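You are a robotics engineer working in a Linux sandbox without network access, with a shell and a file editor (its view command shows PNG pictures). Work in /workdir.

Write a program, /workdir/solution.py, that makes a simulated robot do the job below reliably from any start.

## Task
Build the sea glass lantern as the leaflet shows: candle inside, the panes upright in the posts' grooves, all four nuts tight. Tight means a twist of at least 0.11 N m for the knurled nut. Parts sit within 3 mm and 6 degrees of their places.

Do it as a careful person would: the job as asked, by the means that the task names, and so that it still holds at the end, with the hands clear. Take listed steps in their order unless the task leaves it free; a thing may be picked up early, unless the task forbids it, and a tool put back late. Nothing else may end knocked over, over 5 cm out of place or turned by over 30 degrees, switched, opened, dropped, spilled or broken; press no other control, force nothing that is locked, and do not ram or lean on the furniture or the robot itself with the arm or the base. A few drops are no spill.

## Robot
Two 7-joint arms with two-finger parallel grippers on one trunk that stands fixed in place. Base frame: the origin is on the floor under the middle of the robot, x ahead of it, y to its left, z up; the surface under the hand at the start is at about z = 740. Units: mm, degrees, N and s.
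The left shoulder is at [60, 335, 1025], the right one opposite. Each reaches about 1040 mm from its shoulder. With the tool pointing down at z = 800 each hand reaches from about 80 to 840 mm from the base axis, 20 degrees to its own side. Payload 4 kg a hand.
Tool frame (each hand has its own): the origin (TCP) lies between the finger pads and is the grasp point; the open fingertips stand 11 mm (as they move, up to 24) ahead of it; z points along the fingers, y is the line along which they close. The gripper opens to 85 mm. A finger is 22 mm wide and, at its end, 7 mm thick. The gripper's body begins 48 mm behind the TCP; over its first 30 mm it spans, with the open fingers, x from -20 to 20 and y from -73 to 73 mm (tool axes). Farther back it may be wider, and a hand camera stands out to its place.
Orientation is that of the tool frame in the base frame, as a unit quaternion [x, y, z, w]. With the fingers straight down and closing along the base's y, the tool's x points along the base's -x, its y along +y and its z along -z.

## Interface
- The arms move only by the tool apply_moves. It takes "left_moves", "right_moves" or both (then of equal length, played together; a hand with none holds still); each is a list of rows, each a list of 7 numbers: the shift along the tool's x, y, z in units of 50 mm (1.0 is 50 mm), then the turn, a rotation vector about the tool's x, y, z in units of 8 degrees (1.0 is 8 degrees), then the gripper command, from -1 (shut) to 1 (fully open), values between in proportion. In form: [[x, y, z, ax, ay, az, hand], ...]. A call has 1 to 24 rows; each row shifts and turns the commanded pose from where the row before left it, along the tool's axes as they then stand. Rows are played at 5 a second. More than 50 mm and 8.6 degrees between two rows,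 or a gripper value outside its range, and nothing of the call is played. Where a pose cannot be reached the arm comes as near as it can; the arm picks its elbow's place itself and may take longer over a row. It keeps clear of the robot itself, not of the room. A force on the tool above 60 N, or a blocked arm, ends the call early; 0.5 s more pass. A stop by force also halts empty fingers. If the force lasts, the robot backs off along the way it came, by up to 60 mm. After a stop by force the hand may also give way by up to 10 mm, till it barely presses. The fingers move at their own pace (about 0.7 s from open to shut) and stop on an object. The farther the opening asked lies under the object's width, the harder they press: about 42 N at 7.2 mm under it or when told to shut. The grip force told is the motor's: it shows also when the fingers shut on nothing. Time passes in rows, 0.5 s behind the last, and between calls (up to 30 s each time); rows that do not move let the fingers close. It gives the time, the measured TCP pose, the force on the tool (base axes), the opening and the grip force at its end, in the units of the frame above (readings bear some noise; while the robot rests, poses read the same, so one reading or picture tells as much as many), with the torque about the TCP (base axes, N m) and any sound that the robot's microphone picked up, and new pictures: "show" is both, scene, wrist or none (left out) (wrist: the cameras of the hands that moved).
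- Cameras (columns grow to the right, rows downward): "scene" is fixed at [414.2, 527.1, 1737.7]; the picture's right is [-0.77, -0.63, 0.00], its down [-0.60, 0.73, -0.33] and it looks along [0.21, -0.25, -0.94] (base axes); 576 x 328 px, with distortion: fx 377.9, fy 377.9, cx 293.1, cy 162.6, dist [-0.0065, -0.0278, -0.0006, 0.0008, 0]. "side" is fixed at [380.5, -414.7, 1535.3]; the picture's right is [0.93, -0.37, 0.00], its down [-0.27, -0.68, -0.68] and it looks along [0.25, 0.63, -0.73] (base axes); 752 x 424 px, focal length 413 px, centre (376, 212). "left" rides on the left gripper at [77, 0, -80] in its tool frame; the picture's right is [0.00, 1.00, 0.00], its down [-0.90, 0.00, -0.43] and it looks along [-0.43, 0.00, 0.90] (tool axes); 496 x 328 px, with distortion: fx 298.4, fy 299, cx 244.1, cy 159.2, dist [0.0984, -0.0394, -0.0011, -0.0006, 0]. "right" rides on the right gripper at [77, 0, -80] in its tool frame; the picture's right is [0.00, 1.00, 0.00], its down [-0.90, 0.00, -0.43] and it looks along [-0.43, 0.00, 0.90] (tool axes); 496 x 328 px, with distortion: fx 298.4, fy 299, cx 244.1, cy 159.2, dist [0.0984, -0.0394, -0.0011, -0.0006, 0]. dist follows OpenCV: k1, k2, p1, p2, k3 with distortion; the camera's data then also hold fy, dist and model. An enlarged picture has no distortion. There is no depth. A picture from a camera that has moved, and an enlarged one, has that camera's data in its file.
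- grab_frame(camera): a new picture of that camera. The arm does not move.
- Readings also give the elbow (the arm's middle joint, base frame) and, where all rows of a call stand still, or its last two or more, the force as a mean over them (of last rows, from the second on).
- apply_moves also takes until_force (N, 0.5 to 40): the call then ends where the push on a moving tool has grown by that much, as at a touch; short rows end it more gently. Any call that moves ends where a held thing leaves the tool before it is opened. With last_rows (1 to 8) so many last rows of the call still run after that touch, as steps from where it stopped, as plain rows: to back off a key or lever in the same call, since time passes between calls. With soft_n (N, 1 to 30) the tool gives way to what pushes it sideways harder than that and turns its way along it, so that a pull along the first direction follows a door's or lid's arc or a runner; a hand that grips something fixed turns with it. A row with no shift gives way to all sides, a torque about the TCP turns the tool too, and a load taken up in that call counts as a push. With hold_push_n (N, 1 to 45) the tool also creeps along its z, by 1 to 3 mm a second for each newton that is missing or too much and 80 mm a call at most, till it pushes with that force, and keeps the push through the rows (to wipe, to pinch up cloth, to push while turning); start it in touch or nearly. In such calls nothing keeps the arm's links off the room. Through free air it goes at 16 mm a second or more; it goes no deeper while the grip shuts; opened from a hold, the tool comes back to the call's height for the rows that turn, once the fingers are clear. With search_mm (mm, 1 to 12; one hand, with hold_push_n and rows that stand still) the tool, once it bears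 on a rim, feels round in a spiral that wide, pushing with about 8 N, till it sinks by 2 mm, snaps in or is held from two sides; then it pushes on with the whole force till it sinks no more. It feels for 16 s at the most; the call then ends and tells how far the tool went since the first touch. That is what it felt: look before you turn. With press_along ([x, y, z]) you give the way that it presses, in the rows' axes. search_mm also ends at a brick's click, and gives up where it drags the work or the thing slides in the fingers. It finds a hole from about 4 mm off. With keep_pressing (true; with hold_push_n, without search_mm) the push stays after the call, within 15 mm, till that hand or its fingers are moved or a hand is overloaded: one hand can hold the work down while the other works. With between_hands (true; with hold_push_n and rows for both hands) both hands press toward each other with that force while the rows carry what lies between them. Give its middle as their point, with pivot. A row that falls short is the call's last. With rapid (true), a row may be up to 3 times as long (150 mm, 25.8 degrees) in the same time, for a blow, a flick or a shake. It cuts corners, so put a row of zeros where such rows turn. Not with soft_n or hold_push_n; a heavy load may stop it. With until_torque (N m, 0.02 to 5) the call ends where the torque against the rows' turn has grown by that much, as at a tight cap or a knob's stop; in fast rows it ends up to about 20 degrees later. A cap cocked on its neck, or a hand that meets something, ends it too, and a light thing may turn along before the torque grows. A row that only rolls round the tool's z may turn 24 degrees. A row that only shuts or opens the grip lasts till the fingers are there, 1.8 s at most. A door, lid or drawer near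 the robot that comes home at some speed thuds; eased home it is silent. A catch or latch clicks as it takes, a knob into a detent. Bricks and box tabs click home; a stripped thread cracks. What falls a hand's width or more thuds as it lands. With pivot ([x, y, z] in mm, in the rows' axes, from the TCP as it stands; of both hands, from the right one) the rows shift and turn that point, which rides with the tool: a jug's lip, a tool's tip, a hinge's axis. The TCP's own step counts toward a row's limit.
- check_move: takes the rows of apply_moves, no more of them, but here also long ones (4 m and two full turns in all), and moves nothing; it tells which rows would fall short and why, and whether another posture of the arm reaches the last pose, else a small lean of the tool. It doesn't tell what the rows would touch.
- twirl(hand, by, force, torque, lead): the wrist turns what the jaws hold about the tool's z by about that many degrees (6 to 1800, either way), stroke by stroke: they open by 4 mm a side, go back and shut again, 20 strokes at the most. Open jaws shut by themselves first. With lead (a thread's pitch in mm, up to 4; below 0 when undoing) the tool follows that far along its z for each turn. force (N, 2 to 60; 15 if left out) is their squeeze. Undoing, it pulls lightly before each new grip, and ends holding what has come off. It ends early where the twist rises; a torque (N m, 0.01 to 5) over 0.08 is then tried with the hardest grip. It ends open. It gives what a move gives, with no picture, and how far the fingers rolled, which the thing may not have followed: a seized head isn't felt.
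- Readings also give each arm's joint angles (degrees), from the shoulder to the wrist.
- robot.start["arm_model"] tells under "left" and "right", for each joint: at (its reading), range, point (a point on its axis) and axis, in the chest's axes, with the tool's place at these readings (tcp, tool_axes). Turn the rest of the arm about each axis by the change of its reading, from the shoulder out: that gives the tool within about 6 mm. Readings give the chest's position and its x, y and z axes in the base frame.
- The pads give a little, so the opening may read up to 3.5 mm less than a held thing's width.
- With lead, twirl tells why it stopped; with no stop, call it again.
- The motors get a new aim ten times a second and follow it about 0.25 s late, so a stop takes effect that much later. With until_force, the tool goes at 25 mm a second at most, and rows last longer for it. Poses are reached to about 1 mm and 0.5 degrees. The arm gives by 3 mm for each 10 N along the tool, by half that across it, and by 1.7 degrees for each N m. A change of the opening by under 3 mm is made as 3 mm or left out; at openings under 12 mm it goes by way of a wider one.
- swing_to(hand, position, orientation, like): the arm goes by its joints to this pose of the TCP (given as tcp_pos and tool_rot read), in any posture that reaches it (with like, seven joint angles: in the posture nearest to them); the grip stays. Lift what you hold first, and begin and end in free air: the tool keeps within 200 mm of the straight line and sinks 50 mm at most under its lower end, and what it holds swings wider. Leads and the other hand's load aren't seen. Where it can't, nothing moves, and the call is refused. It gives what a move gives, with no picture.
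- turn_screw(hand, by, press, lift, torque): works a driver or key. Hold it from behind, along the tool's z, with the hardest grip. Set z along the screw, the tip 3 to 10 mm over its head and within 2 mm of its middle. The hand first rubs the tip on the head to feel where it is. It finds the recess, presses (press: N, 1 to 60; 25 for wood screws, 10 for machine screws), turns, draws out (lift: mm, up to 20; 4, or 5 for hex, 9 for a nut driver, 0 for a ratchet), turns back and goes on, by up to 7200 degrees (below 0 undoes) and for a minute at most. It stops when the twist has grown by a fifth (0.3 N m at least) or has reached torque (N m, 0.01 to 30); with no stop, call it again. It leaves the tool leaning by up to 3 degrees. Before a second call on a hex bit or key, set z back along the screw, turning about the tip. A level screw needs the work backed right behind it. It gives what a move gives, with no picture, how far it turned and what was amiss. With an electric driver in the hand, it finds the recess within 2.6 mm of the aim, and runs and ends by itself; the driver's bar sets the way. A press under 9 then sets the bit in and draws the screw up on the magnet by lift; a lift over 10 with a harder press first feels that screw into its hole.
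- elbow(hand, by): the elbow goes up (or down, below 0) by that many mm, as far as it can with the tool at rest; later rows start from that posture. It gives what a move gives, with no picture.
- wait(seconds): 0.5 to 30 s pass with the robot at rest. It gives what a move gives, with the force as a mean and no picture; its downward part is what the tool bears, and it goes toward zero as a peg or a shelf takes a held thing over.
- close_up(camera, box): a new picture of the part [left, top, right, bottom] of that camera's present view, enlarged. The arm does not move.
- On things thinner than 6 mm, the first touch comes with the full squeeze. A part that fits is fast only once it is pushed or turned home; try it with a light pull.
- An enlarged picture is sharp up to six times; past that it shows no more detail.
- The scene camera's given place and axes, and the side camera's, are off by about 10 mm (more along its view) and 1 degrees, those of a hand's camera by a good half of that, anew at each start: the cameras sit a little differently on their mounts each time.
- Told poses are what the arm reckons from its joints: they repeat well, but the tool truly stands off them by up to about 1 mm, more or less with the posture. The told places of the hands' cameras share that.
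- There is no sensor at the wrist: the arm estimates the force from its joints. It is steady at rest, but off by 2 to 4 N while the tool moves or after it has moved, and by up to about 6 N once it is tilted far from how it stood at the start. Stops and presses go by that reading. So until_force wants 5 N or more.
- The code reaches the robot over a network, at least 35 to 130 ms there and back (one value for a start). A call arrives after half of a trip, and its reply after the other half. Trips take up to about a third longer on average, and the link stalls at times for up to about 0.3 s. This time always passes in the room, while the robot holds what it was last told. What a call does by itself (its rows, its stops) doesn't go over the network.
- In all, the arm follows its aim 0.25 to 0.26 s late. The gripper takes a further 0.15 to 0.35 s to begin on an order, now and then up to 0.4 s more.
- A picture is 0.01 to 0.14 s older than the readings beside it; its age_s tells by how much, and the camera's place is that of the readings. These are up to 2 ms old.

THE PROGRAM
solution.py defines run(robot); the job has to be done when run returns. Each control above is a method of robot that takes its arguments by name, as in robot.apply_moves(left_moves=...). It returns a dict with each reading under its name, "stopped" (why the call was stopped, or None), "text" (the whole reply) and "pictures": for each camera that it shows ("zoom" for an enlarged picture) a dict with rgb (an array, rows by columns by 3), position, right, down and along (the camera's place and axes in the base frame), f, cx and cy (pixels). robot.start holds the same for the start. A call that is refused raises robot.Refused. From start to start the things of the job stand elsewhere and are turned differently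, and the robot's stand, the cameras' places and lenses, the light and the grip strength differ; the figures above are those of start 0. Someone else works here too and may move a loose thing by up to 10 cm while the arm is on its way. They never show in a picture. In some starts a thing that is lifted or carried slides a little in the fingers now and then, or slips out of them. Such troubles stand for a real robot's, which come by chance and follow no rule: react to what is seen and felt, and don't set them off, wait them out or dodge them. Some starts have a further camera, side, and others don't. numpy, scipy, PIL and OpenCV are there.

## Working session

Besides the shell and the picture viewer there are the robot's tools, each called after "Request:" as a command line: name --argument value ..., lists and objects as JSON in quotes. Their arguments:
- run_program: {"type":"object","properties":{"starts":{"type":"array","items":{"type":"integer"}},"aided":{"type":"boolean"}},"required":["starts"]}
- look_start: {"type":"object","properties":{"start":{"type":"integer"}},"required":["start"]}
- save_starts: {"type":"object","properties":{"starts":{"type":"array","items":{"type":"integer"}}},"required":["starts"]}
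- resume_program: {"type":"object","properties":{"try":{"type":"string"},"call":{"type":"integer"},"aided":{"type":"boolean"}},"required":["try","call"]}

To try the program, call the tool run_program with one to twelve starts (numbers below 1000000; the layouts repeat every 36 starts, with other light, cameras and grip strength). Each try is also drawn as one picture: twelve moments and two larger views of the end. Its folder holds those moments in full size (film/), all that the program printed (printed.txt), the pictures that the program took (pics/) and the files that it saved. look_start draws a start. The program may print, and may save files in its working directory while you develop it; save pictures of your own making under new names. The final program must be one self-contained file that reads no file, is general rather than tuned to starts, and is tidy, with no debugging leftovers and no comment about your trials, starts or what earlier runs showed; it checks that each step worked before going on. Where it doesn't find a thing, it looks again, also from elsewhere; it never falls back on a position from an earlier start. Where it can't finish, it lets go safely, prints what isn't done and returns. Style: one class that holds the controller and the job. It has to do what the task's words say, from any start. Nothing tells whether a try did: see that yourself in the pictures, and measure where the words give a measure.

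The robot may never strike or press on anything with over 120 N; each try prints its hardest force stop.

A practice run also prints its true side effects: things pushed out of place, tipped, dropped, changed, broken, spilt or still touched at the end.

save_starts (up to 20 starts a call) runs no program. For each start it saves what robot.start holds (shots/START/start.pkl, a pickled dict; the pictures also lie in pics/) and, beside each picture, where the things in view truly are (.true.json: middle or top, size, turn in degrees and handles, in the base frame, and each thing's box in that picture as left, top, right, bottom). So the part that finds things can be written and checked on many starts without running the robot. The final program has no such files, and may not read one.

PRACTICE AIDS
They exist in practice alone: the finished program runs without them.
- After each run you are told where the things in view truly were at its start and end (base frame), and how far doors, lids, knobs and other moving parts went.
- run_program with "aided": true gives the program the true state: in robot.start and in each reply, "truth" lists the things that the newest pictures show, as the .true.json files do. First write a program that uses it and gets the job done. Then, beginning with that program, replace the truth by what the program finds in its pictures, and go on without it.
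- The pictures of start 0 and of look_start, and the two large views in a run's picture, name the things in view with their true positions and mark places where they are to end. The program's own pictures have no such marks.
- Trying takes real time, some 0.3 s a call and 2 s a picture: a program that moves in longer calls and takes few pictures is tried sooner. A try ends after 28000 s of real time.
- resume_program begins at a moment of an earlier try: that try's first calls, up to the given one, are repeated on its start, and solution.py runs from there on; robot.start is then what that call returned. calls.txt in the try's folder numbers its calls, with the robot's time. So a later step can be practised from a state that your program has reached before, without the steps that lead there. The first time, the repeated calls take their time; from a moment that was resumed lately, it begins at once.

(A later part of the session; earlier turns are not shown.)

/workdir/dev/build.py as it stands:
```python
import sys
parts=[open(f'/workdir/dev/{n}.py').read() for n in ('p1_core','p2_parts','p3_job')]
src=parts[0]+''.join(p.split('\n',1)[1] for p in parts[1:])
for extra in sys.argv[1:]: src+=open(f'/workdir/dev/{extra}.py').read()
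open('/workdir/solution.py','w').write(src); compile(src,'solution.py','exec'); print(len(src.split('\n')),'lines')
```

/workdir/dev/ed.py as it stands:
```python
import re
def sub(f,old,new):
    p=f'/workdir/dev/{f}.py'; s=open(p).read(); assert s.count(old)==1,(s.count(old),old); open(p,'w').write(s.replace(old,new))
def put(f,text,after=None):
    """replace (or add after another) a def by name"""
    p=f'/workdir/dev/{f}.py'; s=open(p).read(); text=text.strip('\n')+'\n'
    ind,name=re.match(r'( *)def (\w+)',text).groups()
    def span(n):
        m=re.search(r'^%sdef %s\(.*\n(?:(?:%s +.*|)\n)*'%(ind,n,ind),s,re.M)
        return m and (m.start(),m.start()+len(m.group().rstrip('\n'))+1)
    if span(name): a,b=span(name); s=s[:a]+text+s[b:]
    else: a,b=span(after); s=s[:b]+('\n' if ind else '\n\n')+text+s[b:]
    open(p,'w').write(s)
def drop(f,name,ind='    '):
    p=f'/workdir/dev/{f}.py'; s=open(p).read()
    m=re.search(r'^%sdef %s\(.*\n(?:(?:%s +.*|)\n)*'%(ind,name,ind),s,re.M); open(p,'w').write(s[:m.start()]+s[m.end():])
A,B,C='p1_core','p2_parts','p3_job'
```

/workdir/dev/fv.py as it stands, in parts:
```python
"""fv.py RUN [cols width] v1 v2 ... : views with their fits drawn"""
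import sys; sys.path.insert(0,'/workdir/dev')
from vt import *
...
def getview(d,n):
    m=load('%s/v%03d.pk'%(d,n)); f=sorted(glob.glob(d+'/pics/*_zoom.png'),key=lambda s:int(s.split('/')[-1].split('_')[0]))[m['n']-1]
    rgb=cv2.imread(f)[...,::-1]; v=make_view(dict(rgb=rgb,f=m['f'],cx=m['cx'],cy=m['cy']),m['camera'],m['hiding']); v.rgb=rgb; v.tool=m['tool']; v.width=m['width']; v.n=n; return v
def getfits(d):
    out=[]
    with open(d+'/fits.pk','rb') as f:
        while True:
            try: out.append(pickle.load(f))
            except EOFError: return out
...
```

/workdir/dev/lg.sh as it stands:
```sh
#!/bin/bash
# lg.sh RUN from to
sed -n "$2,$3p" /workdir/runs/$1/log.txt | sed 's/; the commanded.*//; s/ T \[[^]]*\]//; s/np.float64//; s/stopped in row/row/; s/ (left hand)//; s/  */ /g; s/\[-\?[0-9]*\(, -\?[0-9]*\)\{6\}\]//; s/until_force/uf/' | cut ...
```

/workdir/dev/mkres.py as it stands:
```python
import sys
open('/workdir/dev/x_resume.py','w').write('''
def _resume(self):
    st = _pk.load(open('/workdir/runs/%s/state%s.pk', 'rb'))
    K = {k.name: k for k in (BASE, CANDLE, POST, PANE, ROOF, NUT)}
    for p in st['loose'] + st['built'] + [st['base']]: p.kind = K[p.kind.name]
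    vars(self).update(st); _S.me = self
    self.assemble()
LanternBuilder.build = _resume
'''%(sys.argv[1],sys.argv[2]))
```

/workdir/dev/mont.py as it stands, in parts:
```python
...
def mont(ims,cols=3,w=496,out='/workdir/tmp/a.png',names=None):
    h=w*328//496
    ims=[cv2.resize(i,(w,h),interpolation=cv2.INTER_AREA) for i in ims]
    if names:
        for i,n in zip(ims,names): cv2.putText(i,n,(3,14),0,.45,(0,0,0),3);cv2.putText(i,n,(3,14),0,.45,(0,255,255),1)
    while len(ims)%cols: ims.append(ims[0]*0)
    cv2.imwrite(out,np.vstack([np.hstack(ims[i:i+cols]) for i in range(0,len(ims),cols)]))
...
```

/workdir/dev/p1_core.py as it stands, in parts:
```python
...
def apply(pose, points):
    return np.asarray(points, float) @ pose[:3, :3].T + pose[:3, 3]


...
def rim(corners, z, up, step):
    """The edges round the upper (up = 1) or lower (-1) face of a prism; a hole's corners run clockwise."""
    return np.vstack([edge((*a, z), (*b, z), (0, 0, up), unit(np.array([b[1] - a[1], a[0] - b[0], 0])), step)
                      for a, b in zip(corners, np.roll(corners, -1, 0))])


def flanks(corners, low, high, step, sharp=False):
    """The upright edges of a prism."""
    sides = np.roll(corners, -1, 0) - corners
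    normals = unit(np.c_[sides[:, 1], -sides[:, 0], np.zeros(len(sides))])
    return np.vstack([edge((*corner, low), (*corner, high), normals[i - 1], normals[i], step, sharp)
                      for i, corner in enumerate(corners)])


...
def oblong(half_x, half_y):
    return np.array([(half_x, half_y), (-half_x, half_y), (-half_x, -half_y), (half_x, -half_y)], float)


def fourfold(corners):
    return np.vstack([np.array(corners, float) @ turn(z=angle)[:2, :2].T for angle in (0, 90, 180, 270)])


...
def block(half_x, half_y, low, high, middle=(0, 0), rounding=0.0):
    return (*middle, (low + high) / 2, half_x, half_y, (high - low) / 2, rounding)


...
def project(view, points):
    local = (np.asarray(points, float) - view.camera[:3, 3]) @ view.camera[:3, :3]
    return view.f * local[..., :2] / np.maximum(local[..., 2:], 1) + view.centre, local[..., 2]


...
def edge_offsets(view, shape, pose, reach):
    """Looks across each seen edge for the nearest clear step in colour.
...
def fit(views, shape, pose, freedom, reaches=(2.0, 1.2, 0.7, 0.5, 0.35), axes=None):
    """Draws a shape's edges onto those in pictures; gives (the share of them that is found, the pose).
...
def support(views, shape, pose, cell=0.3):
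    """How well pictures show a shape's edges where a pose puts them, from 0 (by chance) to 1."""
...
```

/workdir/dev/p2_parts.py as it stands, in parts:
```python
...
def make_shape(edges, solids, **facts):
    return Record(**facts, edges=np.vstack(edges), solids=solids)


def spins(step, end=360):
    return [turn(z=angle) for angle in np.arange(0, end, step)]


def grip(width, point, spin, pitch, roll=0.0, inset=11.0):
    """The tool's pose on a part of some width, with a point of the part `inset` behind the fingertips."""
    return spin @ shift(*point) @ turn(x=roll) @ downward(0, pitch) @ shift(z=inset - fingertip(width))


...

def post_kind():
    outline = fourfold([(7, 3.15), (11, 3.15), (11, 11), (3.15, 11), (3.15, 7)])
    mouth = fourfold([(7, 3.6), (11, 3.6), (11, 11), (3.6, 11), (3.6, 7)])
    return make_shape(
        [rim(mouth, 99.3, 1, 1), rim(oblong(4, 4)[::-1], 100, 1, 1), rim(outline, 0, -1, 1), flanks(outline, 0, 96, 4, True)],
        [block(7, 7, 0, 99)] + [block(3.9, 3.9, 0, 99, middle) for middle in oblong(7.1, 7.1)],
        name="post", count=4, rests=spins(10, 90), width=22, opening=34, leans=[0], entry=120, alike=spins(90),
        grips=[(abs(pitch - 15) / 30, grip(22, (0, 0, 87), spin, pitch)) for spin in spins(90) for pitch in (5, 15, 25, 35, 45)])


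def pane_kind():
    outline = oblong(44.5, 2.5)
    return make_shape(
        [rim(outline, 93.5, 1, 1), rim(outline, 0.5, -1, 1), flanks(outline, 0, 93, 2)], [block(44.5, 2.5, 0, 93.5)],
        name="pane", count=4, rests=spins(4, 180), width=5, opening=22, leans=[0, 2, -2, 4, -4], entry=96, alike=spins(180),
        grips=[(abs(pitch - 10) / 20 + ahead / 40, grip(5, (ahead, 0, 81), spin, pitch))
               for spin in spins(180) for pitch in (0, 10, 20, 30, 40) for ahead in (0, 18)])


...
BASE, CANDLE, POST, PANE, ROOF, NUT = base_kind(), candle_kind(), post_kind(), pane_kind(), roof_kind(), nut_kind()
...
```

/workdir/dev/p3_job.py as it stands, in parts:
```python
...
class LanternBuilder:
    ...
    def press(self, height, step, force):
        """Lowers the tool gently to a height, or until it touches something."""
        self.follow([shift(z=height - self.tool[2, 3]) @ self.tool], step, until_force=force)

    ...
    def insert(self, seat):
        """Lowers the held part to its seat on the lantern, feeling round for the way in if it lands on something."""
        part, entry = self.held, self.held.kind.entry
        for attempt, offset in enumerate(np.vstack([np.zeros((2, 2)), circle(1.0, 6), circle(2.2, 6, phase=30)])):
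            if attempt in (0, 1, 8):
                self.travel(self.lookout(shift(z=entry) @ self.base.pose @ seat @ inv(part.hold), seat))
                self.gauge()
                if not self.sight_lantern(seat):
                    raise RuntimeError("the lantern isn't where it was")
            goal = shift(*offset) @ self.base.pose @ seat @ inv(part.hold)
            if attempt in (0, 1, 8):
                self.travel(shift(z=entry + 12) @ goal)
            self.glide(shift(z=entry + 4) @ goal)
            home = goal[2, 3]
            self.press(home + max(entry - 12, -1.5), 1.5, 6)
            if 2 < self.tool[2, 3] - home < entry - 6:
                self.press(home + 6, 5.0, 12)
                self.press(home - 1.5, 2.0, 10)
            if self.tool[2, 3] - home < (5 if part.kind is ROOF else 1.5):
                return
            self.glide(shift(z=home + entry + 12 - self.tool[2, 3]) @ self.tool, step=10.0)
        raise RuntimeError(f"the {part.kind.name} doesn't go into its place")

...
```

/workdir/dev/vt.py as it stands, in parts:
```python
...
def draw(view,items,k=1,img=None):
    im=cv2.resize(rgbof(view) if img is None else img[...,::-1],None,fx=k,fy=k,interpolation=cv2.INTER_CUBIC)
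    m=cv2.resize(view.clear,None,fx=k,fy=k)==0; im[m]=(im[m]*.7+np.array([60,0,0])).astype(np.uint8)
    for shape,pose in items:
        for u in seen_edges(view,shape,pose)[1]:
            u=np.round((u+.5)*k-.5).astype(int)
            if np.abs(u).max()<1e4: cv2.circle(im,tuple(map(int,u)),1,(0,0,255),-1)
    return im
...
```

```bash
cd /workdir; n=$(wc -l < runs/013_start36/log.txt); dev/lg.sh 013_start36 $((n-16)) $n; echo; grep -E "> insert|slid|moved|TOUCH" runs/013_start36/log.txt | sed 's/; the commanded.*//; s/ T \[.*\] stopped//; s/  */ /g;s/until_force/uf/' | cut -c1-120
```

```text
 364.1 .234 apply 1 {'uf': 12} [592.4 299.9 942.1] F [1.8, 0.8, 0.9] w 12.0 26.1  
 365.5 .235 apply 4 {'uf': 10} [592.4 300.5 936. ] F [1.2, 0.6, 1.9] w 12.0 26.1  
 366.7 .236 apply 1 [592.6 300.5 934.6] F [1.3, 0.9, 0.5] w 33.5 0.2  
 368.1 .237 apply 4 [592.4 301.1 970.8] F [1.1, 0.0, -0.4] w 33.5 0.1  
 368.1 > mount_part nut rt425
 368.1 > examine nut rt425
 371.7 .238 apply 15 [ 530.4 -128.3 975.4] F [-0.2, 0.4, 0.9] w 33.5 0.0  
 371.7 = sight nut v [87] 0.95 [ 574.57 -169.14 740. ] y14.9 t0.0 TRUE [575.0, -169.0] 740.0 119.0 0
 371.7 = plan ('3.4', 'pick', '[ 574.57 -169.14 766.24] y-45.1 t180.0', 'place', '[546.46 246.94 911.58] y-57.3 t180.0', 'lean', (0.0))
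 371.7 > take nut rt435
 383.1 .240 apply 13 [ 572.4 -165.7 826.3] F [1.1, 1.1, -0.2] w 36.8 0.1  
 383.1 = sight nut v [88] 0.88 [ 574.99 -168.76 740. ] y14.5 t0.0 TRUE [575.0, -169.0] 740.0 119.0 0
 384.3 .242 apply 2 [ 574.6 -168.7 797.9] F [0.2, 0.2, 0.6] w 36.8 0.1  
 386.3 .243 apply 7 {'uf': 8} [ 574.9 -168.9 766. ] F [-0.1, 0.9, -0.3] w 36.8 0.1  
 387.9 .244 apply 1 [ 575.1 -169. 766.5] F [0.4, 0.7, 0.0] w 0.0 21.3  
 387.9 !! take the fingers missed the nut
 387.9 !! mount_part the fingers missed the nut

 61.6 = moved [-0.9 0.09 0.28] 0.11 True
 75.2 > insert candle rt88
 78.7 = slid candle [-0.33 -0.08 0.39] [-0.01 -0.2 0. ] foot [-0.43 -0.08 0.35]
 78.7 = moved [0.04 0.02 0.26] -0.14 True
 97.6 > insert post rt112
 100.9 = slid post [-1.76 0.04 1.36] [0.1 0.2 0.03] foot [-1.46 -0.12 1.44]
 100.9 = moved [ 0.17 -0.4 -0.03] -0.02 True
 126.1 > insert post rt147
 129.1 = slid post [-1.36 -0.07 1. ] [-0.18 -0.08 -0.07] foot [-1.47 0.21 0.99]
 129.1 = moved [ 0.08 -0.99 0.14] 0.91 True
 154.7 > insert post rt177
 156.8 = slid post [-2.38 0.11 2.14] [0.08 0.38 0.08] foot [-1.83 -0.03 2.28]
 156.8 = moved [0.88 0.12 0. ] 0.08 True
 184.4 > insert post rt207
 188.8 = slid post [-0.97 -0.01 0.74] [ 0.33 0.15 -0.3 ] foot [-0.74 -0.47 0.76]
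 188.8 = moved [ 0.02 -0.02 0.03] -0.13 True
 217.0 > insert pane rt245
 224.3 = slid pane [ 0.04 -0.02 -1.4 ] [-0.01 0.02 -0.09] foot [ 0.07 0.02 -1.4 ]
 224.3 = moved [ 0.86 0.26 -0.13] -0.13 True
 252.7 > insert pane rt290
 257.0 = slid pane [-0.85 0.03 -0.65] [-0.03 0.63 0.09] foot [ 0.02 0.04 -0.51]
 257.0 = moved [-0.46 -0.29 0.09] -0.10 True
 283.1 > insert pane rt327
 290.4 = slid pane [ 0.12 0.02 -1.29] [-0.02 -0.08 0.09] foot [ 0.01 0.03 -1.31]
 290.4 = moved [ 0.4 0.55 -0.2 ] 0.00 True
 319.0 > insert pane rt367
 323.3 = slid pane [ 0.17 0.01 -0.88] [-0.04 0.05 0.07] foot [ 0.24 0.05 -0.87]
 323.3 = moved [ 0.12 -1.02 -0. ] -0.14 True
 352.0 > insert roof rt406
 356.3 = slid roof [-0.01 0.01 -0.25] [-0.07 -0. 0.27] foot [-0.03 0.02 -0.25]
 356.3 = moved [ 0.03 1.18 -0.08] -0.04 True
```

```bash
cd /workdir; grep -nE "> insert|slid|moved|TOUCH|= gauge|= plan" runs/013_start45/log.txt | sed 's/; the commanded.*//; s/ T \[.*\] stopped//; s/  */ /g;s/until_force/uf/; s/ (left hand): TOUCH//' | cut -c1-150 | sed -n '10,46p'
```

```text
84: 122.8 = slid candle [0.98 0.02 0.92] [0.05 0.03 0. ] foot [ 1. -0. 0.92]
87: 122.8 = moved [ 0.1 -0.95 -0.31] -0.06 True
97: 135.0 = plan ('1.3', 'pick', '[797.52 359.9 851.79] y1.4 t165.0', 'place', '[593.24 195.66 872.12] y-8.4 t165.0', 'lean', np.float64(0.0))
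105: 143.3 > insert post rt157
107: 147.0 = gauge post v [34] 0.65 [589.37 160.24 912.54] y-8.5 t0.1 TRUE [591.0, 160.0] 914.0 -99.0 0
108: 147.0 = slid post [-0.23 0.15 -0.56] [ 0.01 -0.49 0.1 ] foot [-0.94 0.09 -0.76]
111: 147.0 = moved [-0. 0.77 0.04] -0.07 True
123: 165.4 = plan ('1.5', 'pick', '[727.55 359.55 851.79] y0.8 t165.0', 'place', '[696.05 181.15 872.17] y-8.5 t165.0', 'lean', np.float64(0.0))
131: 173.5 > insert post rt190
133: 176.9 = gauge post v [41] 0.63 [632.52 155.2 912.67] y-8.6 t0.3 TRUE [634.0, 155.0] 915.0 -98.0 0
134: 176.9 = slid post [-2.41 -0.2 1.57] [-0.09 0.25 -0.07] foot [-2.04 -0.04 1.67]
137: 176.9 = moved [-0.25 -0.22 0.18] 0.06 True
149: 195.2 = plan ('1.3', 'pick', '[657.57 359.05 851.79] y0.9 t165.0', 'place', '[711.11 283.86 872.35] y-8.4 t165.0', 'lean', np.float64(0.0))
157: 203.5 > insert post rt223
159: 205.8 = gauge post v [48] 0.66 [658.55 326.69 914.2 ] y-8.2 t0.3 TRUE [660.0, 327.0] 915.0 -98.0 0
160: 205.8 = slid post [-1.9 -0.07 1.56] [ 0.12 0.08 -0.04] foot [-1.78 -0.23 1.59]
163: 205.8 = moved [ 0.1 -0.1 0.08] -0.01 True
175: 224.0 = plan ('1.6', 'pick', '[587.76 359.33 851.79] y1.2 t165.0', 'place', '[608.34 299. 872.43] y-8.4 t165.0', 'lean', np.float64(0.0))
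183: 232.0 > insert post rt254
185: 234.3 = gauge post v [55] 0.66 [614.56 333.26 912.15] y-8.5 t0.3 TRUE [616.0, 333.0] 915.0 -98.0 0
186: 234.3 = slid post [-2.17 -0.14 1.55] [-0.09 0.23 -0.02] foot [-1.84 -0. 1.64]
189: 234.3 = moved [ 0.05 0.04 -0.04] -0.03 True
201: 252.6 = plan ('4.8', 'pick', '[794.37 492.24 845.82] y91.0 t168.5', 'place', '[604.49 249.43 870.82] y-98.5 t170.0', 'lean', np.float64(-4.0))
209: 263.4 > insert pane rt291
212: 271.4 = gauge pane v [62] 0.89 [540.85 286.83 918.74] y-98.3 t0.4 TRUE [539.0, 287.0] 916.0 82.0 0
213: 271.4 = slid pane [ 0.66 -0.06 -2.12] [ 0.53 -0.12 -0.03] foot [ 0.5 -0.8 -2.15]
216: 271.4 = moved [-0.16 0.6 0.04] 0.17 True
224: 288.9 = gauge pane v [67] 0.88 [538.75 286.84 915.67] y-98.3 t0.1 TRUE [538.0, 287.0] 912.0 82.0 1
225: 288.9 = slid pane [ 0.18 0.03 -0.61] [ 0.06 -0.06 0. ] foot [ 0.11 -0.04 -0.62]
228: 288.9 = moved [-0.95 -0.66 0.42] -0.09 True
266: 381.0 = gauge pane v [72] 0.89 [537.43 286.05 915.5 ] y-98.1 t0.2 TRUE [537.0, 286.0] 912.0 82.0 1
267: 381.0 = slid pane [ 0.22 0.04 -0.29] [ 0.02 -0.03 -0.05] foot [ 0.17 0.02 -0.3 ]
270: 381.0 = moved [-1.18 0.58 -0.1 ] 0.02 True
288: 424.7 .243 apply 11 {'uf': 6} [601.1 250. 964.5] F [0.6, 1.0, -1.4] in row 7
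291: 428.8 .246 apply 11 {'uf': 6} [602.6 248.7 966.3] F [0.4, 0.8, -0.7] in row 6
294: 432.7 .249 apply 11 {'uf': 6} [604.9 249.3 966.4] F [1.1, 1.3, 0.0] in row 5
```

```bash
cd /workdir; dev/lg.sh 013_start45 186 196;  dev/lg.sh 013_start45 217 244 200; python3 dev/fv.py 013_start45 3 600 55 55r 48 62 63 64
```

```text
 234.3 = slid post [-2.17 -0.14 1.55] [-0.09 0.23 -0.02] foot [-1.84 -0. 1.64]
 234.3 = sight_lantern ? v [56] 0.67 [655.6 239.13 752.6 ] y171.5 t0.0 TRUE [656.0, 241.0] 752.0 172.0 0
 234.3 = sight_lantern ? v [57, 58] 0.92 [655.58 239.47 752.6 ] y171.5 t0.0 TRUE [656.0, 241.0] 752.0 172.0 0
 234.3 = moved [ 0.05 0.04 -0.04] -0.03 True
 237.0 .150 apply 4 [ 610.9 298.5 1006.7] F [1.4, -0.6, 0.5] w 22.0 25.1  
 238.1 .151 apply 2 [610.3 298.7 997.8] F [0.6, 0.8, 0.1] w 22.0 24.4  
 240.9 .152 apply 11 {'uf': 6} [610.1 298.6 982. ] F [1.2, 0.6, 0.2] w 22.0 25.4  
 245.8 .153 apply 21 {'uf': 12} [609.3 299.5 879.3] F [1.0, -1.0, -0.2] w 22.0 24.8  
 247.2 .154 apply 4 {'uf': 10} [609.5 299.3 872. ] F [0.7, -0.4, 0.6] w 22.0 24.3  
 248.4 .155 apply 1 [609.5 299.3 873.1] F [1.3, -0.4, -0.3] w 34.5 0.1  
 249.9 .156 apply 4 [609.5 299.4 908. ] F [0.7, 0.1, -0.4] w 34.5 0.1  
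 274.4 .172 apply 5 [603.3 250.2 976.9] F [1.7, 0.8, -2.3] w 4.9 23.0  
 275.5 .173 apply 2 [605. 250.3 968.5] F [0.5, 0.8, -1.8] w 4.9 23.0  
 278.6 .174 apply 11 {'uf': 6} [604.5 249.8 952.9] F [0.6, -0.1, -1.1] w 4.9 22.6  
 282.4 .175 apply 16 {'uf': 12} [604.7 249.8 874.6] F [1.5, -0.7, -1.4] w 4.9 22.7  
 283.9 .176 apply 4 {'uf': 10} [605.1 250. 870.4] F [-0.6, -0.6, 3.4] w 4.9 23.4  
 287.0 .177 apply 12 [605.1 249.7 974.2] F [1.3, -0.3, -1.8] w 4.9 22.5  
 288.9 .179 apply 5 [ 539.1 289.8 1007.2] F [1.8, -0.8, -1.7] w 4.9 22.3  
 288.9 = gauge pane v [67] 0.88 [538.75 286.84 915.67] y-98.3 t0.1 TRUE [538.0, 287.0] 912.0 82.0 1
 288.9 = slid pane [ 0.18 0.03 -0.61] [ 0.06 -0.06 0. ] foot [ 0.11 -0.04 -0.62]
 288.9 = sight_lantern ? v [68] 0.65 [654.48 239.19 752.65] y171.6 t0.0 TRUE [655.0, 241.0] 752.0 172.0 0
 288.9 = sight_lantern ? v [69, 70] 0.88 [654.48 239.41 753.06] y171.6 t0.0 TRUE [655.0, 241.0] 752.0 172.0 0
 288.9 = moved [-0.95 -0.66 0.42] -0.09 True
 292.0 .184 apply 5 [603.6 250.7 976.2] F [0.9, 0.7, -2.3] w 4.9 23.1  
 293.1 .185 apply 2 [603.3 249.1 968.7] F [2.4, -0.3, -1.5] w 4.9 22.3  
 295.9 .186 apply 11 {'uf': 6} [603.5 250.1 952. ] F [0.7, -0.3, -2.2] w 4.9 23.1  
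 299.8 .187 apply 16 {'uf': 12} [603. 251.4 873.7] F [1.5, -0.2, -1.8] w 4.9 23.4  
 301.2 .188 apply 4 {'uf': 10} [603.1 251. 870.6] F [1.2, -0.6, 2.9] w 4.9 22.5  
 304.3 .189 apply 12 [602.8 250.6 973.8] F [0.6, -0.3, -1.9] w 4.9 22.8  
 305.4 .190 apply 2 [604.2 250.2 968.4] F [0.9, 0.0, -1.6] w 4.9 23.0  
 308.3 .191 apply 11 {'uf': 6} [604.7 251. 953.2] F [0.5, -0.3, -0.2] w 4.9 22.9  
 312.1 .192 apply 16 {'uf': 12} [605.1 251. 875.1] F [1.3, 1.1, -0.5] w 4.9 22.8  
 313.8 .193 apply 5 {'uf': 10} [605.3 250.5 870.4] F [-0.1, -0.4, 4.0] w 4.9 22.6  
 316.8 .194 apply 12 [605.4 251.7 973. ] F [1.2, 0.5, -3.0] w 4.9 22.6  
 317.9 .195 apply 2 [604. 250.3 968.3] F [1.5, -0.2, -1.6] w 4.9 23.2  
 320.7 .196 apply 11 {'uf': 6} [603.9 250.8 953.3] F [1.2, -0.1, -1.8] w 4.9 23.1  
 324.6 .197 apply 16 {'uf': 12} [604.5 251.3 874.4] F [0.9, 0.5, -1.1] w 4.9 22.7  
 326.1 .198 apply 4 {'uf': 10} [604.7 251.1 870.6] F [0.2, -1.0, 4.3] w 4.9 22.9  
 329.2 .199 apply 12 [605.1 252.3 973.7] F [1.3, -0.2, -1.7] w 4.9 22.8  
```

View /workdir/tmp/a.png

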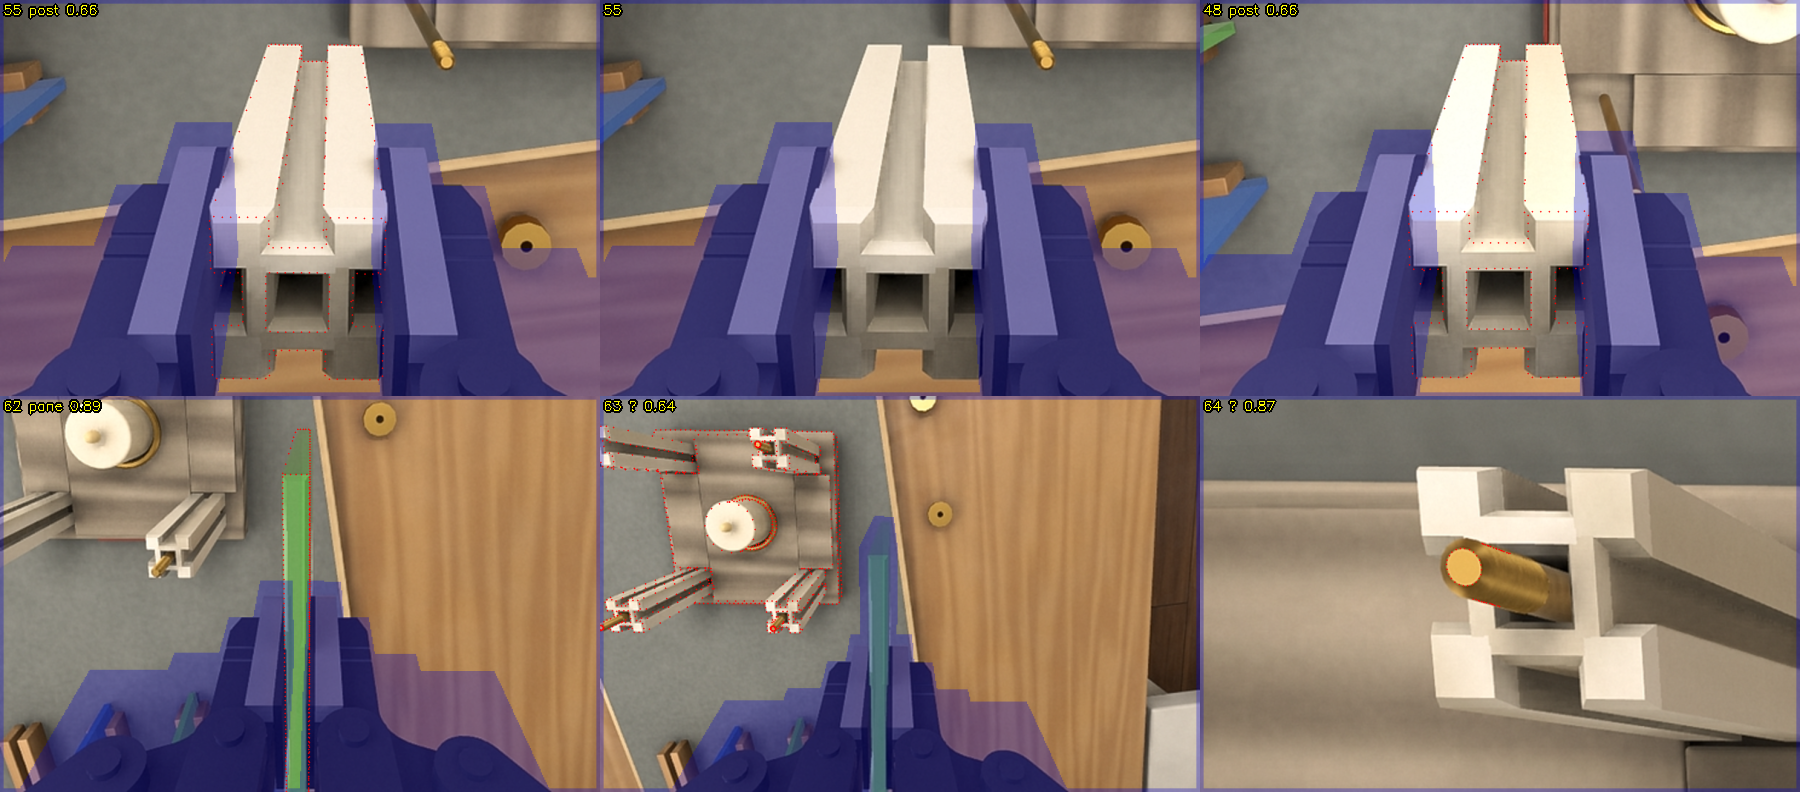

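```bash
cd /workdir; cat > dev/geo2.py <<'E'
import sys; sys.path.insert(0,'/workdir/dev')
from fv import *
def gauges(name,runs,step='gauge'):
    out=[]
    for d in runs:
        for f in getfits(d):
            if f[6]==step and f[7]==name: out.append((getview(d,f[0][0]),f[4]))
    return out
def tight(v,sh,P,sig=0.12):
    e=edge_offsets(v,sh,P,0.6); return (e[:,7]*np.exp(-(e[:,6]/sig)**2/2)).mean()
def optimise(make,p,data,steps,freedom=(3,3,3,2,2,2),rounds=3,sig=.15):
    p=dict(p); data=list(data)
    for r in range(rounds):
        data=[(v,fit([v],make(**p),P,freedom,(1,.6,.4,.3,.2))[1]) for v,P in data]
        for k in steps:
            vals=p[k]+steps[k]*np.arange(-6,7)/(1+r)
            sc=[np.mean([tight(v,sh,P,sig) for v,P in data]) for sh in (make(**{**p,k:x}) for x in vals)]
            p[k]=round(float(vals[np.argmax(sc)]),2)
        print(p,'%.3f'%max(sc))
    return p,data
E
python3 - <<'E'
import sys; sys.path.insert(0,'/workdir/dev')
from geo2 import *
R=sorted(glob.glob('runs/013*'))
def post(g0,f0,g1,f1,c,c2,h):
    outline = fourfold([(f0, g0), (11, g0), (11, 11), (g0, 11), (g0, f0)])
    mouth = fourfold([(f1, g1), (11, g1), (11, 11), (g1, 11), (g1, f1)])
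    return make_shape([rim(mouth, 100, 1, 1), rim(oblong(h, h)[::-1], 100, 1, 1), rim(outline, 0, -1, 1), flanks(outline, 0, 96, 4, True)],
        [block(6, 6, 0, 99.5)] + [block(3.4, 3.4, 0, 99.5, middle) for middle in oblong(7.6, 7.6)])
D=gauges('post',R)
p,D2=optimise(post,dict(g0=3.15,f0=7,g1=4.1,f1=6,c=2,c2=2,h=4),D,dict(g0=.1,f0=.1,g1=.1,f1=.1,h=.1))
for (v,P),(v,Q) in zip(D,D2): print((inv(v.tool)@Q)[:3,3],(inv(v.tool)@P)[:3,3],Q[:3,3],support([v],post(**p),Q))
print(inv(POST.grips[1][1])[:3,3])
def pane(w,t,top,low):
    outline = oblong(w, t)
    return make_shape([rim(outline, top, 1, 1), rim(outline, low, -1, 1), flanks(outline, 0, 93, 2)], [block(44.5, 2.5, 0, 93.5)])
Dp=gauges('pane',R); ims=[draw(D2[0][0],[(post(**p),D2[0][1])],2,D2[0][0].rgb.copy())]
for v,P in Dp[:2]+Dp[4:5]:
    c=project(v,apply(P,[(44,0,0),(-44,0,0),(44,0,95),(-44,0,95)]))[0]; print(c, v.f)
    x=int(c[:,0].mean()); im=cv2.resize(v.rgb[0:110,x-83:x+83,::-1],None,fx=6,fy=6,interpolation=cv2.INTER_CUBIC); ims.append(im)
mont(ims,2,800)
E
```

```text
{'g0': 3.15, 'f0': 7.2, 'g1': 4.3, 'f1': 6.1, 'c': 2, 'c2': 2, 'h': 3.7} 0.583
{'g0': 3.05, 'f0': 7.2, 'g1': 4.35, 'f1': 6.1, 'c': 2, 'c2': 2, 'h': 3.75} 0.738
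{'g0': 3.05, 'f0': 7.2, 'g1': 4.35, 'f1': 6.1, 'c': 2, 'c2': 2, 'h': 3.78} 0.743
[-22.49  -0.49  95.15] [-24.3   -0.48  99.17] [544.39 212.65 917.77] 0.6820281123169997
[-7.78  0.65 98.78] [ -8.73   0.6  101.44] [587.85 213.59 916.22] 0.6934612836726862
[-22.2   -0.41  95.13] [-24.23  -0.36  99.69] [580.88 386.81 917.06] 0.6776350177401608
[-8.7  -0.28 97.57] [ -9.61  -0.33 100.23] [537.69 384.34 915.84] 0.7006633429534436
[-22.88  -0.51  94.5 ] [-25.01  -0.49  98.75] [590.32 160.14 917.19] 0.6996882163785896
[-21.88   0.46  95.25] [-23.93   0.36  99.42] [633.4  154.96 917.22] 0.672852113638371
[-21.99  -0.2   95.57] [-23.52  -0.13  98.66] [659.25 326.66 917.58] 0.6763058677444451
[-23.21   0.23  94.56] [-25.27   0.16  98.67] [615.46 333.06 916.65] 0.6810966707887673
[-22.52  -0.    97.27]
[[247.1   25.35]
 [245.11 196.16]
 [247.88  46.73]
 [244.1  353.03]] 385.9
[[247.62  25.36]
 [245.52 195.38]
 [248.07  51.8 ]
 [244.17 353.06]] 387.4
[[250.23  27.57]
 [250.43 204.91]
 [244.03  67.24]
 [245.66 380.93]] 406.7
```

View /workdir/tmp/a.png

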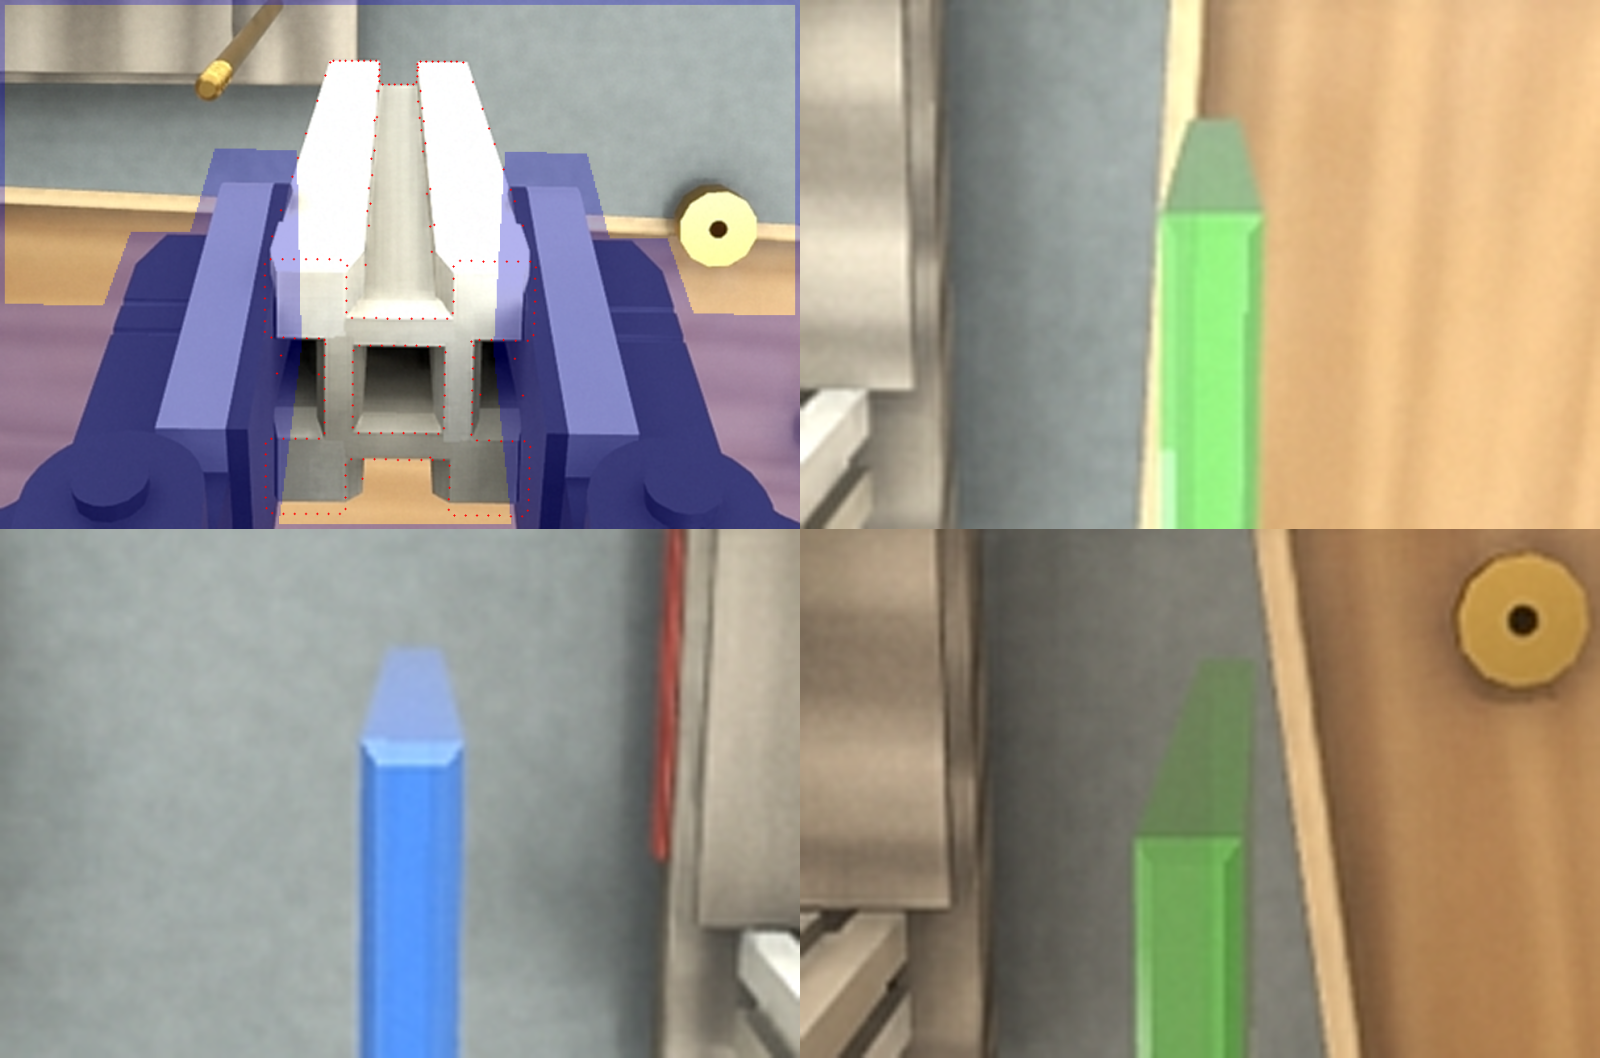

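```bash
cd /workdir; python3 - <<'E'
import sys; sys.path.insert(0,'/workdir/dev')
from geo2 import *
R=sorted(glob.glob('runs/013*'))
def post(g0,f0,g1,f1,c,o,h,lo):
    outline = fourfold([(f0, g0), (11, g0), (11, 11), (g0, 11), (g0, f0)])
    mouth = fourfold([(f1, g1), (o, g1), (o, o), (g1, o), (g1, f1)])
    return make_shape([rim(mouth, 100, 1, 1),rim(outline, 100-c, 1, 1), rim(oblong(h, h)[::-1], 100, 1, 1), rim(outline, lo, -1, 1), flanks(outline, 2, 96, 4, True)],
        [block(6, 6, 0, 99.5)] + [block(2.9, 2.9, 0, 99.5, middle) for middle in oblong(7.1, 7.1)])
D=gauges('post',R)
p,D2=optimise(post,dict(g0=3.15,f0=7,g1=4.1,f1=6,c=2,o=10,h=3.7,lo=0),D,dict(o=.1,g0=.1,f0=.1,g1=.1,f1=.1,h=.1,c=.3),rounds=4)
for (v,P),(v,Q) in zip(D,D2): print((inv(v.tool)@Q)[:3,3]-(inv(v.tool)@P)[:3,3],Q[:3,3],support([v],post(**p),Q))
ims=[draw(D2[i][0],[(post(**p),D2[i][1])],2,D2[i][0].rgb.copy()) for i in (0,7)]
def pane(w1,t1,t,c,low):
    outline = oblong(44.5, t)
    return make_shape([rim(oblong(w1,t1), 95, 1, 1),rim(outline, 95-c, 1, 1), rim(outline, low, -1, 1), flanks(outline, 2, 93, 2)], [block(44.5, 2.5, 0, 93)])
Dp=gauges('pane',R)
q,D3=optimise(pane,dict(w1=43.5,t1=1.5,t=2.5,c=2,low=2),Dp,dict(w1=.1,t1=.1),freedom=(3,.5,3,.5,3,.5),rounds=2)
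for (v,P),(v,Q) in zip(Dp,D3): print((inv(v.tool)@Q)[:3,3]-(inv(v.tool)@P)[:3,3],Q[:3,3],support([v],pane(**q),Q))
mont(ims,2,800)
E
grep -h "= gauge" runs/013*/log.txt | cut -c9-120
```

```text
{'g0': 3.05, 'f0': 7.0, 'g1': 4.4, 'f1': 6.1, 'c': 3.2, 'o': 10.0, 'h': 3.8, 'lo': 0} 0.739
{'g0': 3.05, 'f0': 7.1, 'g1': 4.4, 'f1': 6.15, 'c': 3.2, 'o': 10.0, 'h': 3.8, 'lo': 0} 0.769
{'g0': 3.05, 'f0': 7.1, 'g1': 4.4, 'f1': 6.15, 'c': 3.2, 'o': 10.0, 'h': 3.8, 'lo': 0} 0.771
{'g0': 3.05, 'f0': 7.1, 'g1': 4.4, 'f1': 6.15, 'c': 3.12, 'o': 10.03, 'h': 3.8, 'lo': 0} 0.772
[ 1.48  0.01 -3.25] [544.27 212.62 916.95] 0.7137797763522011
[ 0.77  0.05 -2.12] [587.71 213.59 915.66] 0.6940412289741413
[ 1.76 -0.03 -3.88] [580.8  386.78 916.33] 0.7156910240357305
[ 0.65  0.09 -1.91] [537.51 384.29 915.07] 0.7036088299381988
[ 1.75 -0.01 -3.49] [590.15 160.16 916.36] 0.7233234136647487
[ 1.79  0.08 -3.61] [633.3  155.   916.62] 0.6906165446577328
[ 1.27 -0.05 -2.57] [659.13 326.66 917.01] 0.7205727719521536
[ 1.8   0.09 -3.57] [615.35 333.05 916.06] 0.7173044532176137
{'w1': 43.5, 't1': 2.1, 't': 2.5, 'c': 2, 'low': 2} 0.577
{'w1': 43.5, 't1': 2.4, 't': 2.5, 'c': 2, 'low': 2} 0.752
[ 0.31  0.56 -1.06] [471.83 324.32 916.79] 0.8521306178036882
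[ 0.23  0.   -0.54] [559.06 420.8  916.65] 0.8567184904308459
[ 0.25  0.36 -0.83] [681.27 334.98 916.01] 0.887217261717684
[ 0.26  0.02 -0.75] [573.05 177.39 913.93] 0.9276572594564281
[ 0.61  0.89 -1.74] [539.94 286.66 920.56] 0.8723700272313725
[ 0.36  1.09 -0.74] [537.64 286.77 916.48] 0.8504188303720759
[ 0.27  1.09 -0.56] [536.34 286.03 916.11] 0.8568588693802799
 = gauge candle v [20] 0.69 [560.3  370.71 914.65] y17.7 t0.5 TRUE [560.0, 371.0] 915.0 107.0 1
 = gauge post v [27] 0.66 [543.69 212.61 913.42] y1.9 t0.2 TRUE [544.0, 213.0] 915.0 -88.0 0
 = gauge post v [34] 0.69 [587.13 213.63 913.49] y92.2 t0.2 TRUE [589.0, 214.0] 914.0 -88.0 0
 = gauge post v [41] 0.65 [580.1  386.69 912.13] y3.1 t0.4 TRUE [581.0, 388.0] 915.0 -87.0 0
 = gauge post v [48] 0.68 [537.04 384.35 913.11] y3.6 t0.3 TRUE [538.0, 385.0] 914.0 -176.0 0
 = gauge pane v [55] 0.89 [472.37 324.47 915.69] y-86.8 t0.2 TRUE [472.0, 325.0] 914.0 93.0 0
 = gauge pane v [62] 0.90 [558.93 420.8  916.08] y2.8 t0.9 TRUE [559.0, 421.0] 916.0 -177.0 0
 = gauge pane v [69] 0.95 [681.62 335.11 915.15] y-87.0 t0.1 TRUE [682.0, 335.0] 914.0 93.0 0
 = gauge pane v [76] 0.91 [572.93 177.41 913.14] y3.0 t0.3 TRUE [573.0, 178.0] 912.0 -177.0 0
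 = gauge roof v [83] 0.64 [534.12 298.48 994.01] y-177.1 t0.3 TRUE [534.0, 299.0] 993.0 3.0 0
  = gauge nut v [19] 0.89 [598.2  100.52 770.42] y0.0 t0.6 TRUE [598.0, 100.0] 770.0 -97.0 0
 = gauge candle v [27] 0.83 [637.58 313.64 913.87] y6.5 t0.3 TRUE [638.0, 314.0] 914.0 62.0 0
 = gauge post v [34] 0.65 [589.37 160.24 912.54] y-8.5 t0.1 TRUE [591.0, 160.0] 914.0 -99.0 0
 = gauge post v [41] 0.63 [632.52 155.2  912.67] y-8.6 t0.3 TRUE [634.0, 155.0] 915.0 -98.0 0
 = gauge post v [48] 0.66 [658.55 326.69 914.2 ] y-8.2 t0.3 TRUE [660.0, 327.0] 915.0 -98.0 0
 = gauge post v [55] 0.66 [614.56 333.26 912.15] y-8.5 t0.3 TRUE [616.0, 333.0] 915.0 -98.0 0
 = gauge pane v [62] 0.89 [540.85 286.83 918.74] y-98.3 t0.4 TRUE [539.0, 287.0] 916.0 82.0 0
 = gauge pane v [67] 0.88 [538.75 286.84 915.67] y-98.3 t0.1 TRUE [538.0, 287.0] 912.0 82.0 1
 = gauge pane v [72] 0.89 [537.43 286.05 915.5 ] y-98.1 t0.2 TRUE [537.0, 286.0] 912.0 82.0 1
```

View /workdir/tmp/a.png

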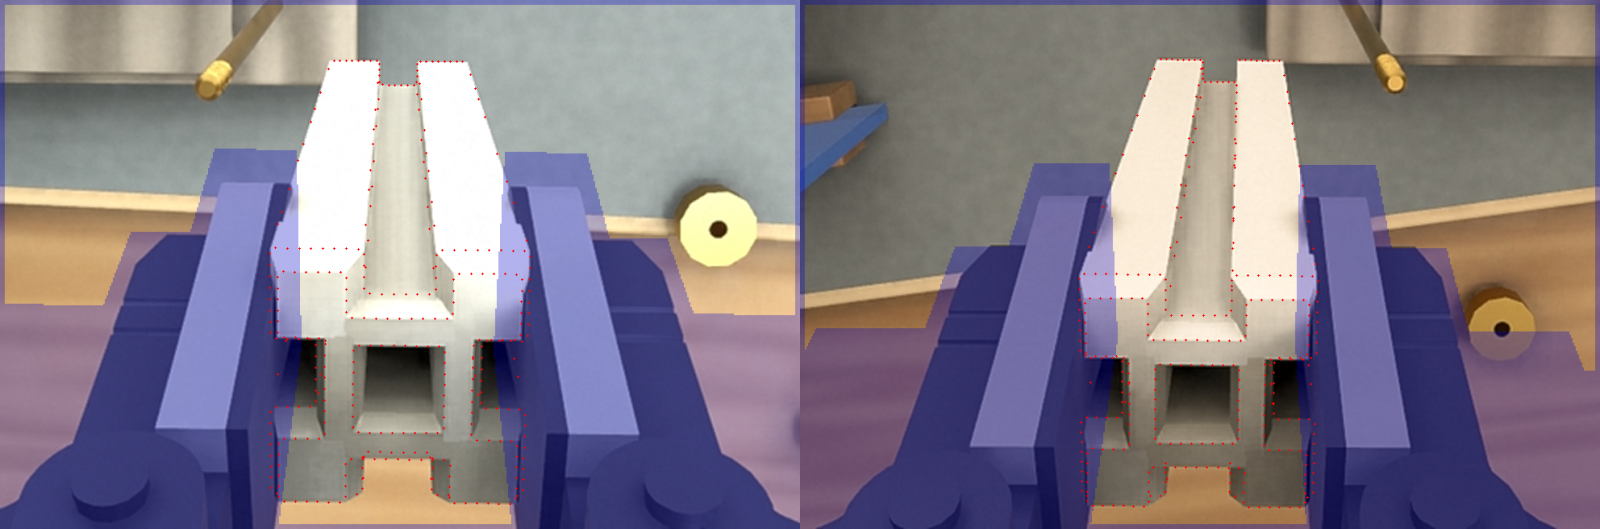

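```bash
cd /workdir; python3 - <<'E'
import sys; sys.path.insert(0,'dev')
from ed import *
put(B,'''
def post_kind():
    outline, end = (fourfold([(floor, groove), (side, groove), (side, side), (groove, side), (groove, floor)])
                    for side, groove, floor in ((11.12, 3.08, 7.18), (10.14, 4.45, 6.22)))
    return make_shape(
        [rim(end, 100, 1, 1), rim(oblong(3.84, 3.84)[::-1], 100, 1, 1), rim(outline, 97, 1, 2), rim(outline, 3, -1, 1),
         flanks(outline, 3, 97, 4, True)],
        [block(6.2, 6.2, 0, 99.5)] + [block(3.3, 3.3, 0, 99, middle) for middle in oblong(7.2, 7.2)],
        name="post", count=4, rests=spins(10, 90), width=22, opening=34, leans=[0], entry=120, alike=spins(90),
        grips=[(abs(pitch - 15) / 30, grip(22, (0, 0, 87), spin, pitch)) for spin in spins(90) for pitch in (5, 15, 25, 35, 45)])
''')
sub(B,"[rim(outline, 93.5, 1, 1), rim(outline, 0.5, -1, 1), flanks(outline, 0, 93, 2)], [block(44.5, 2.5, 0, 93.5)]","[rim(outline, 94, 1, 1), rim(outline, 2, -1, 1), flanks(outline, 2, 93, 2)], [block(44.5, 2.5, 0, 94)]")
sub(C,'''            self.press(home + max(entry - 12, -1.5), 1.5, 6)
            if 2 < self.tool[2, 3] - home < entry - 6:
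                self.press(home + 6, 5.0, 12)
                self.press(home - 1.5, 2.0, 10)
            if self.tool[2, 3] - home < (5 if part.kind is ROOF else 1.5):
''','''            self.press(home + max(entry - 12, -3), 1.5, 6)
            if 2 < self.tool[2, 3] - home < entry - 6:
                self.press(home + 6, 5.0, 12)
                self.press(home - 4, 1.5, 8)
            if self.tool[2, 3] - home < (5 if part.kind in (PANE, ROOF) else 2):
''')
E
ls runs/013_start36/state*; python3 dev/mkres.py 013_start36 237; python3 dev/build.py hooks x_resume; sed -n 1,3p runs/013_start36/calls.txt; sed -n 236,239p runs/013_start36/calls.txt
```

```text
runs/013_start36/state109.pk
runs/013_start36/state130.pk
runs/013_start36/state152.pk
runs/013_start36/state173.pk
runs/013_start36/state195.pk
runs/013_start36/state216.pk
runs/013_start36/state237.pk
runs/013_start36/state27.pk
runs/013_start36/state46.pk
runs/013_start36/state67.pk
runs/013_start36/state88.pk
1227 lines
1 5.1 s apply_moves
2 12.8 s swing_to
3 14.0 s apply_moves
236 366.7 s apply_moves
237 368.1 s apply_moves
238 371.7 s apply_moves
239 371.8 s close_up
```

Request:
resume_program --try "013_start36" --call 237 --aided true

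```text
start 36: the program ran to its end; ended at 540 s after 54 calls; force stops 0; side effects: none; picture: runs/014_start36/film.png
truly, at the start (base frame, mm): lantern base middle [594.0, 303.0, 822.0], turned -178.0 degrees; flameless candle middle [746.0, 109.0, 781.0], turned 90.0 degrees; grooved post middle [541.0, 409.0, 802.0], turned -90.0 degrees; grooved post middle [611.0, 409.0, 802.0], turned -90.0 degrees; grooved post middle [681.0, 409.0, 802.0], turned -90.0 degrees; grooved post middle [751.0, 409.0, 802.0], turned -90.0 degrees; blue glass pane middle [681.0, 544.0, 799.0], turned -90.0 degrees; green glass pane middle [611.0, 544.0, 799.0], turned -90.0 degrees; green glass pane middle [751.0, 544.0, 799.0], turned -90.0 degrees; blue glass pane middle [541.0, 544.0, 799.0], turned -90.0 degrees; lantern roof middle [716.0, -11.0, 793.0], turned -90.0 degrees; knurled nut middle [575.0, -169.0, 746.0], turned 119.0 degrees; knurled nut middle [481.0, -103.0, 758.0], turned -63.0 degrees; knurled nut middle [483.0, 115.0, 758.0], turned 81.0 degrees; knurled nut middle [411.0, 64.0, 746.0], turned 52.0 degrees; lantern work board middle [646.0, 244.0, 757.0], turned -90.0 degrees
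truly, at the end (base frame, mm): lantern base middle [595.0, 302.0, 822.0], turned -177.0 degrees; flameless candle middle [596.0, 302.0, 805.0], turned 107.0 degrees; grooved post middle [540.0, 350.0, 822.0], turned -177.0 degrees; grooved post middle [645.0, 356.0, 822.0], turned -86.0 degrees; grooved post middle [650.0, 251.0, 822.0], turned -87.0 degrees; grooved post middle [546.0, 246.0, 822.0], turned -86.0 degrees; blue glass pane middle [592.0, 353.0, 823.0], turned -177.0 degrees; green glass pane middle [647.0, 303.0, 823.0], turned 92.0 degrees; green glass pane middle [543.0, 298.0, 823.0], turned 93.0 degrees; blue glass pane middle [599.0, 249.0, 823.0], turned -177.0 degrees; lantern roof middle [596.0, 302.0, 901.0], turned 3.0 degrees; knurled nut middle [546.0, 247.0, 889.0], turned -80.0 degrees; knurled nut middle [481.0, -103.0, 758.0], turned -63.0 degrees; knurled nut middle [483.0, 115.0, 758.0], turned 81.0 degrees; knurled nut middle [411.0, 64.0, 746.0], turned 52.0 degrees; lantern work board middle [646.0, 244.0, 757.0], turned -90.0 degrees
Trying again: the fingers missed the nut.
Trying again: the arm fell short of its aim.
Not done: the arm fell short of its aim.
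clock 540.4 real 581 pics 17
```

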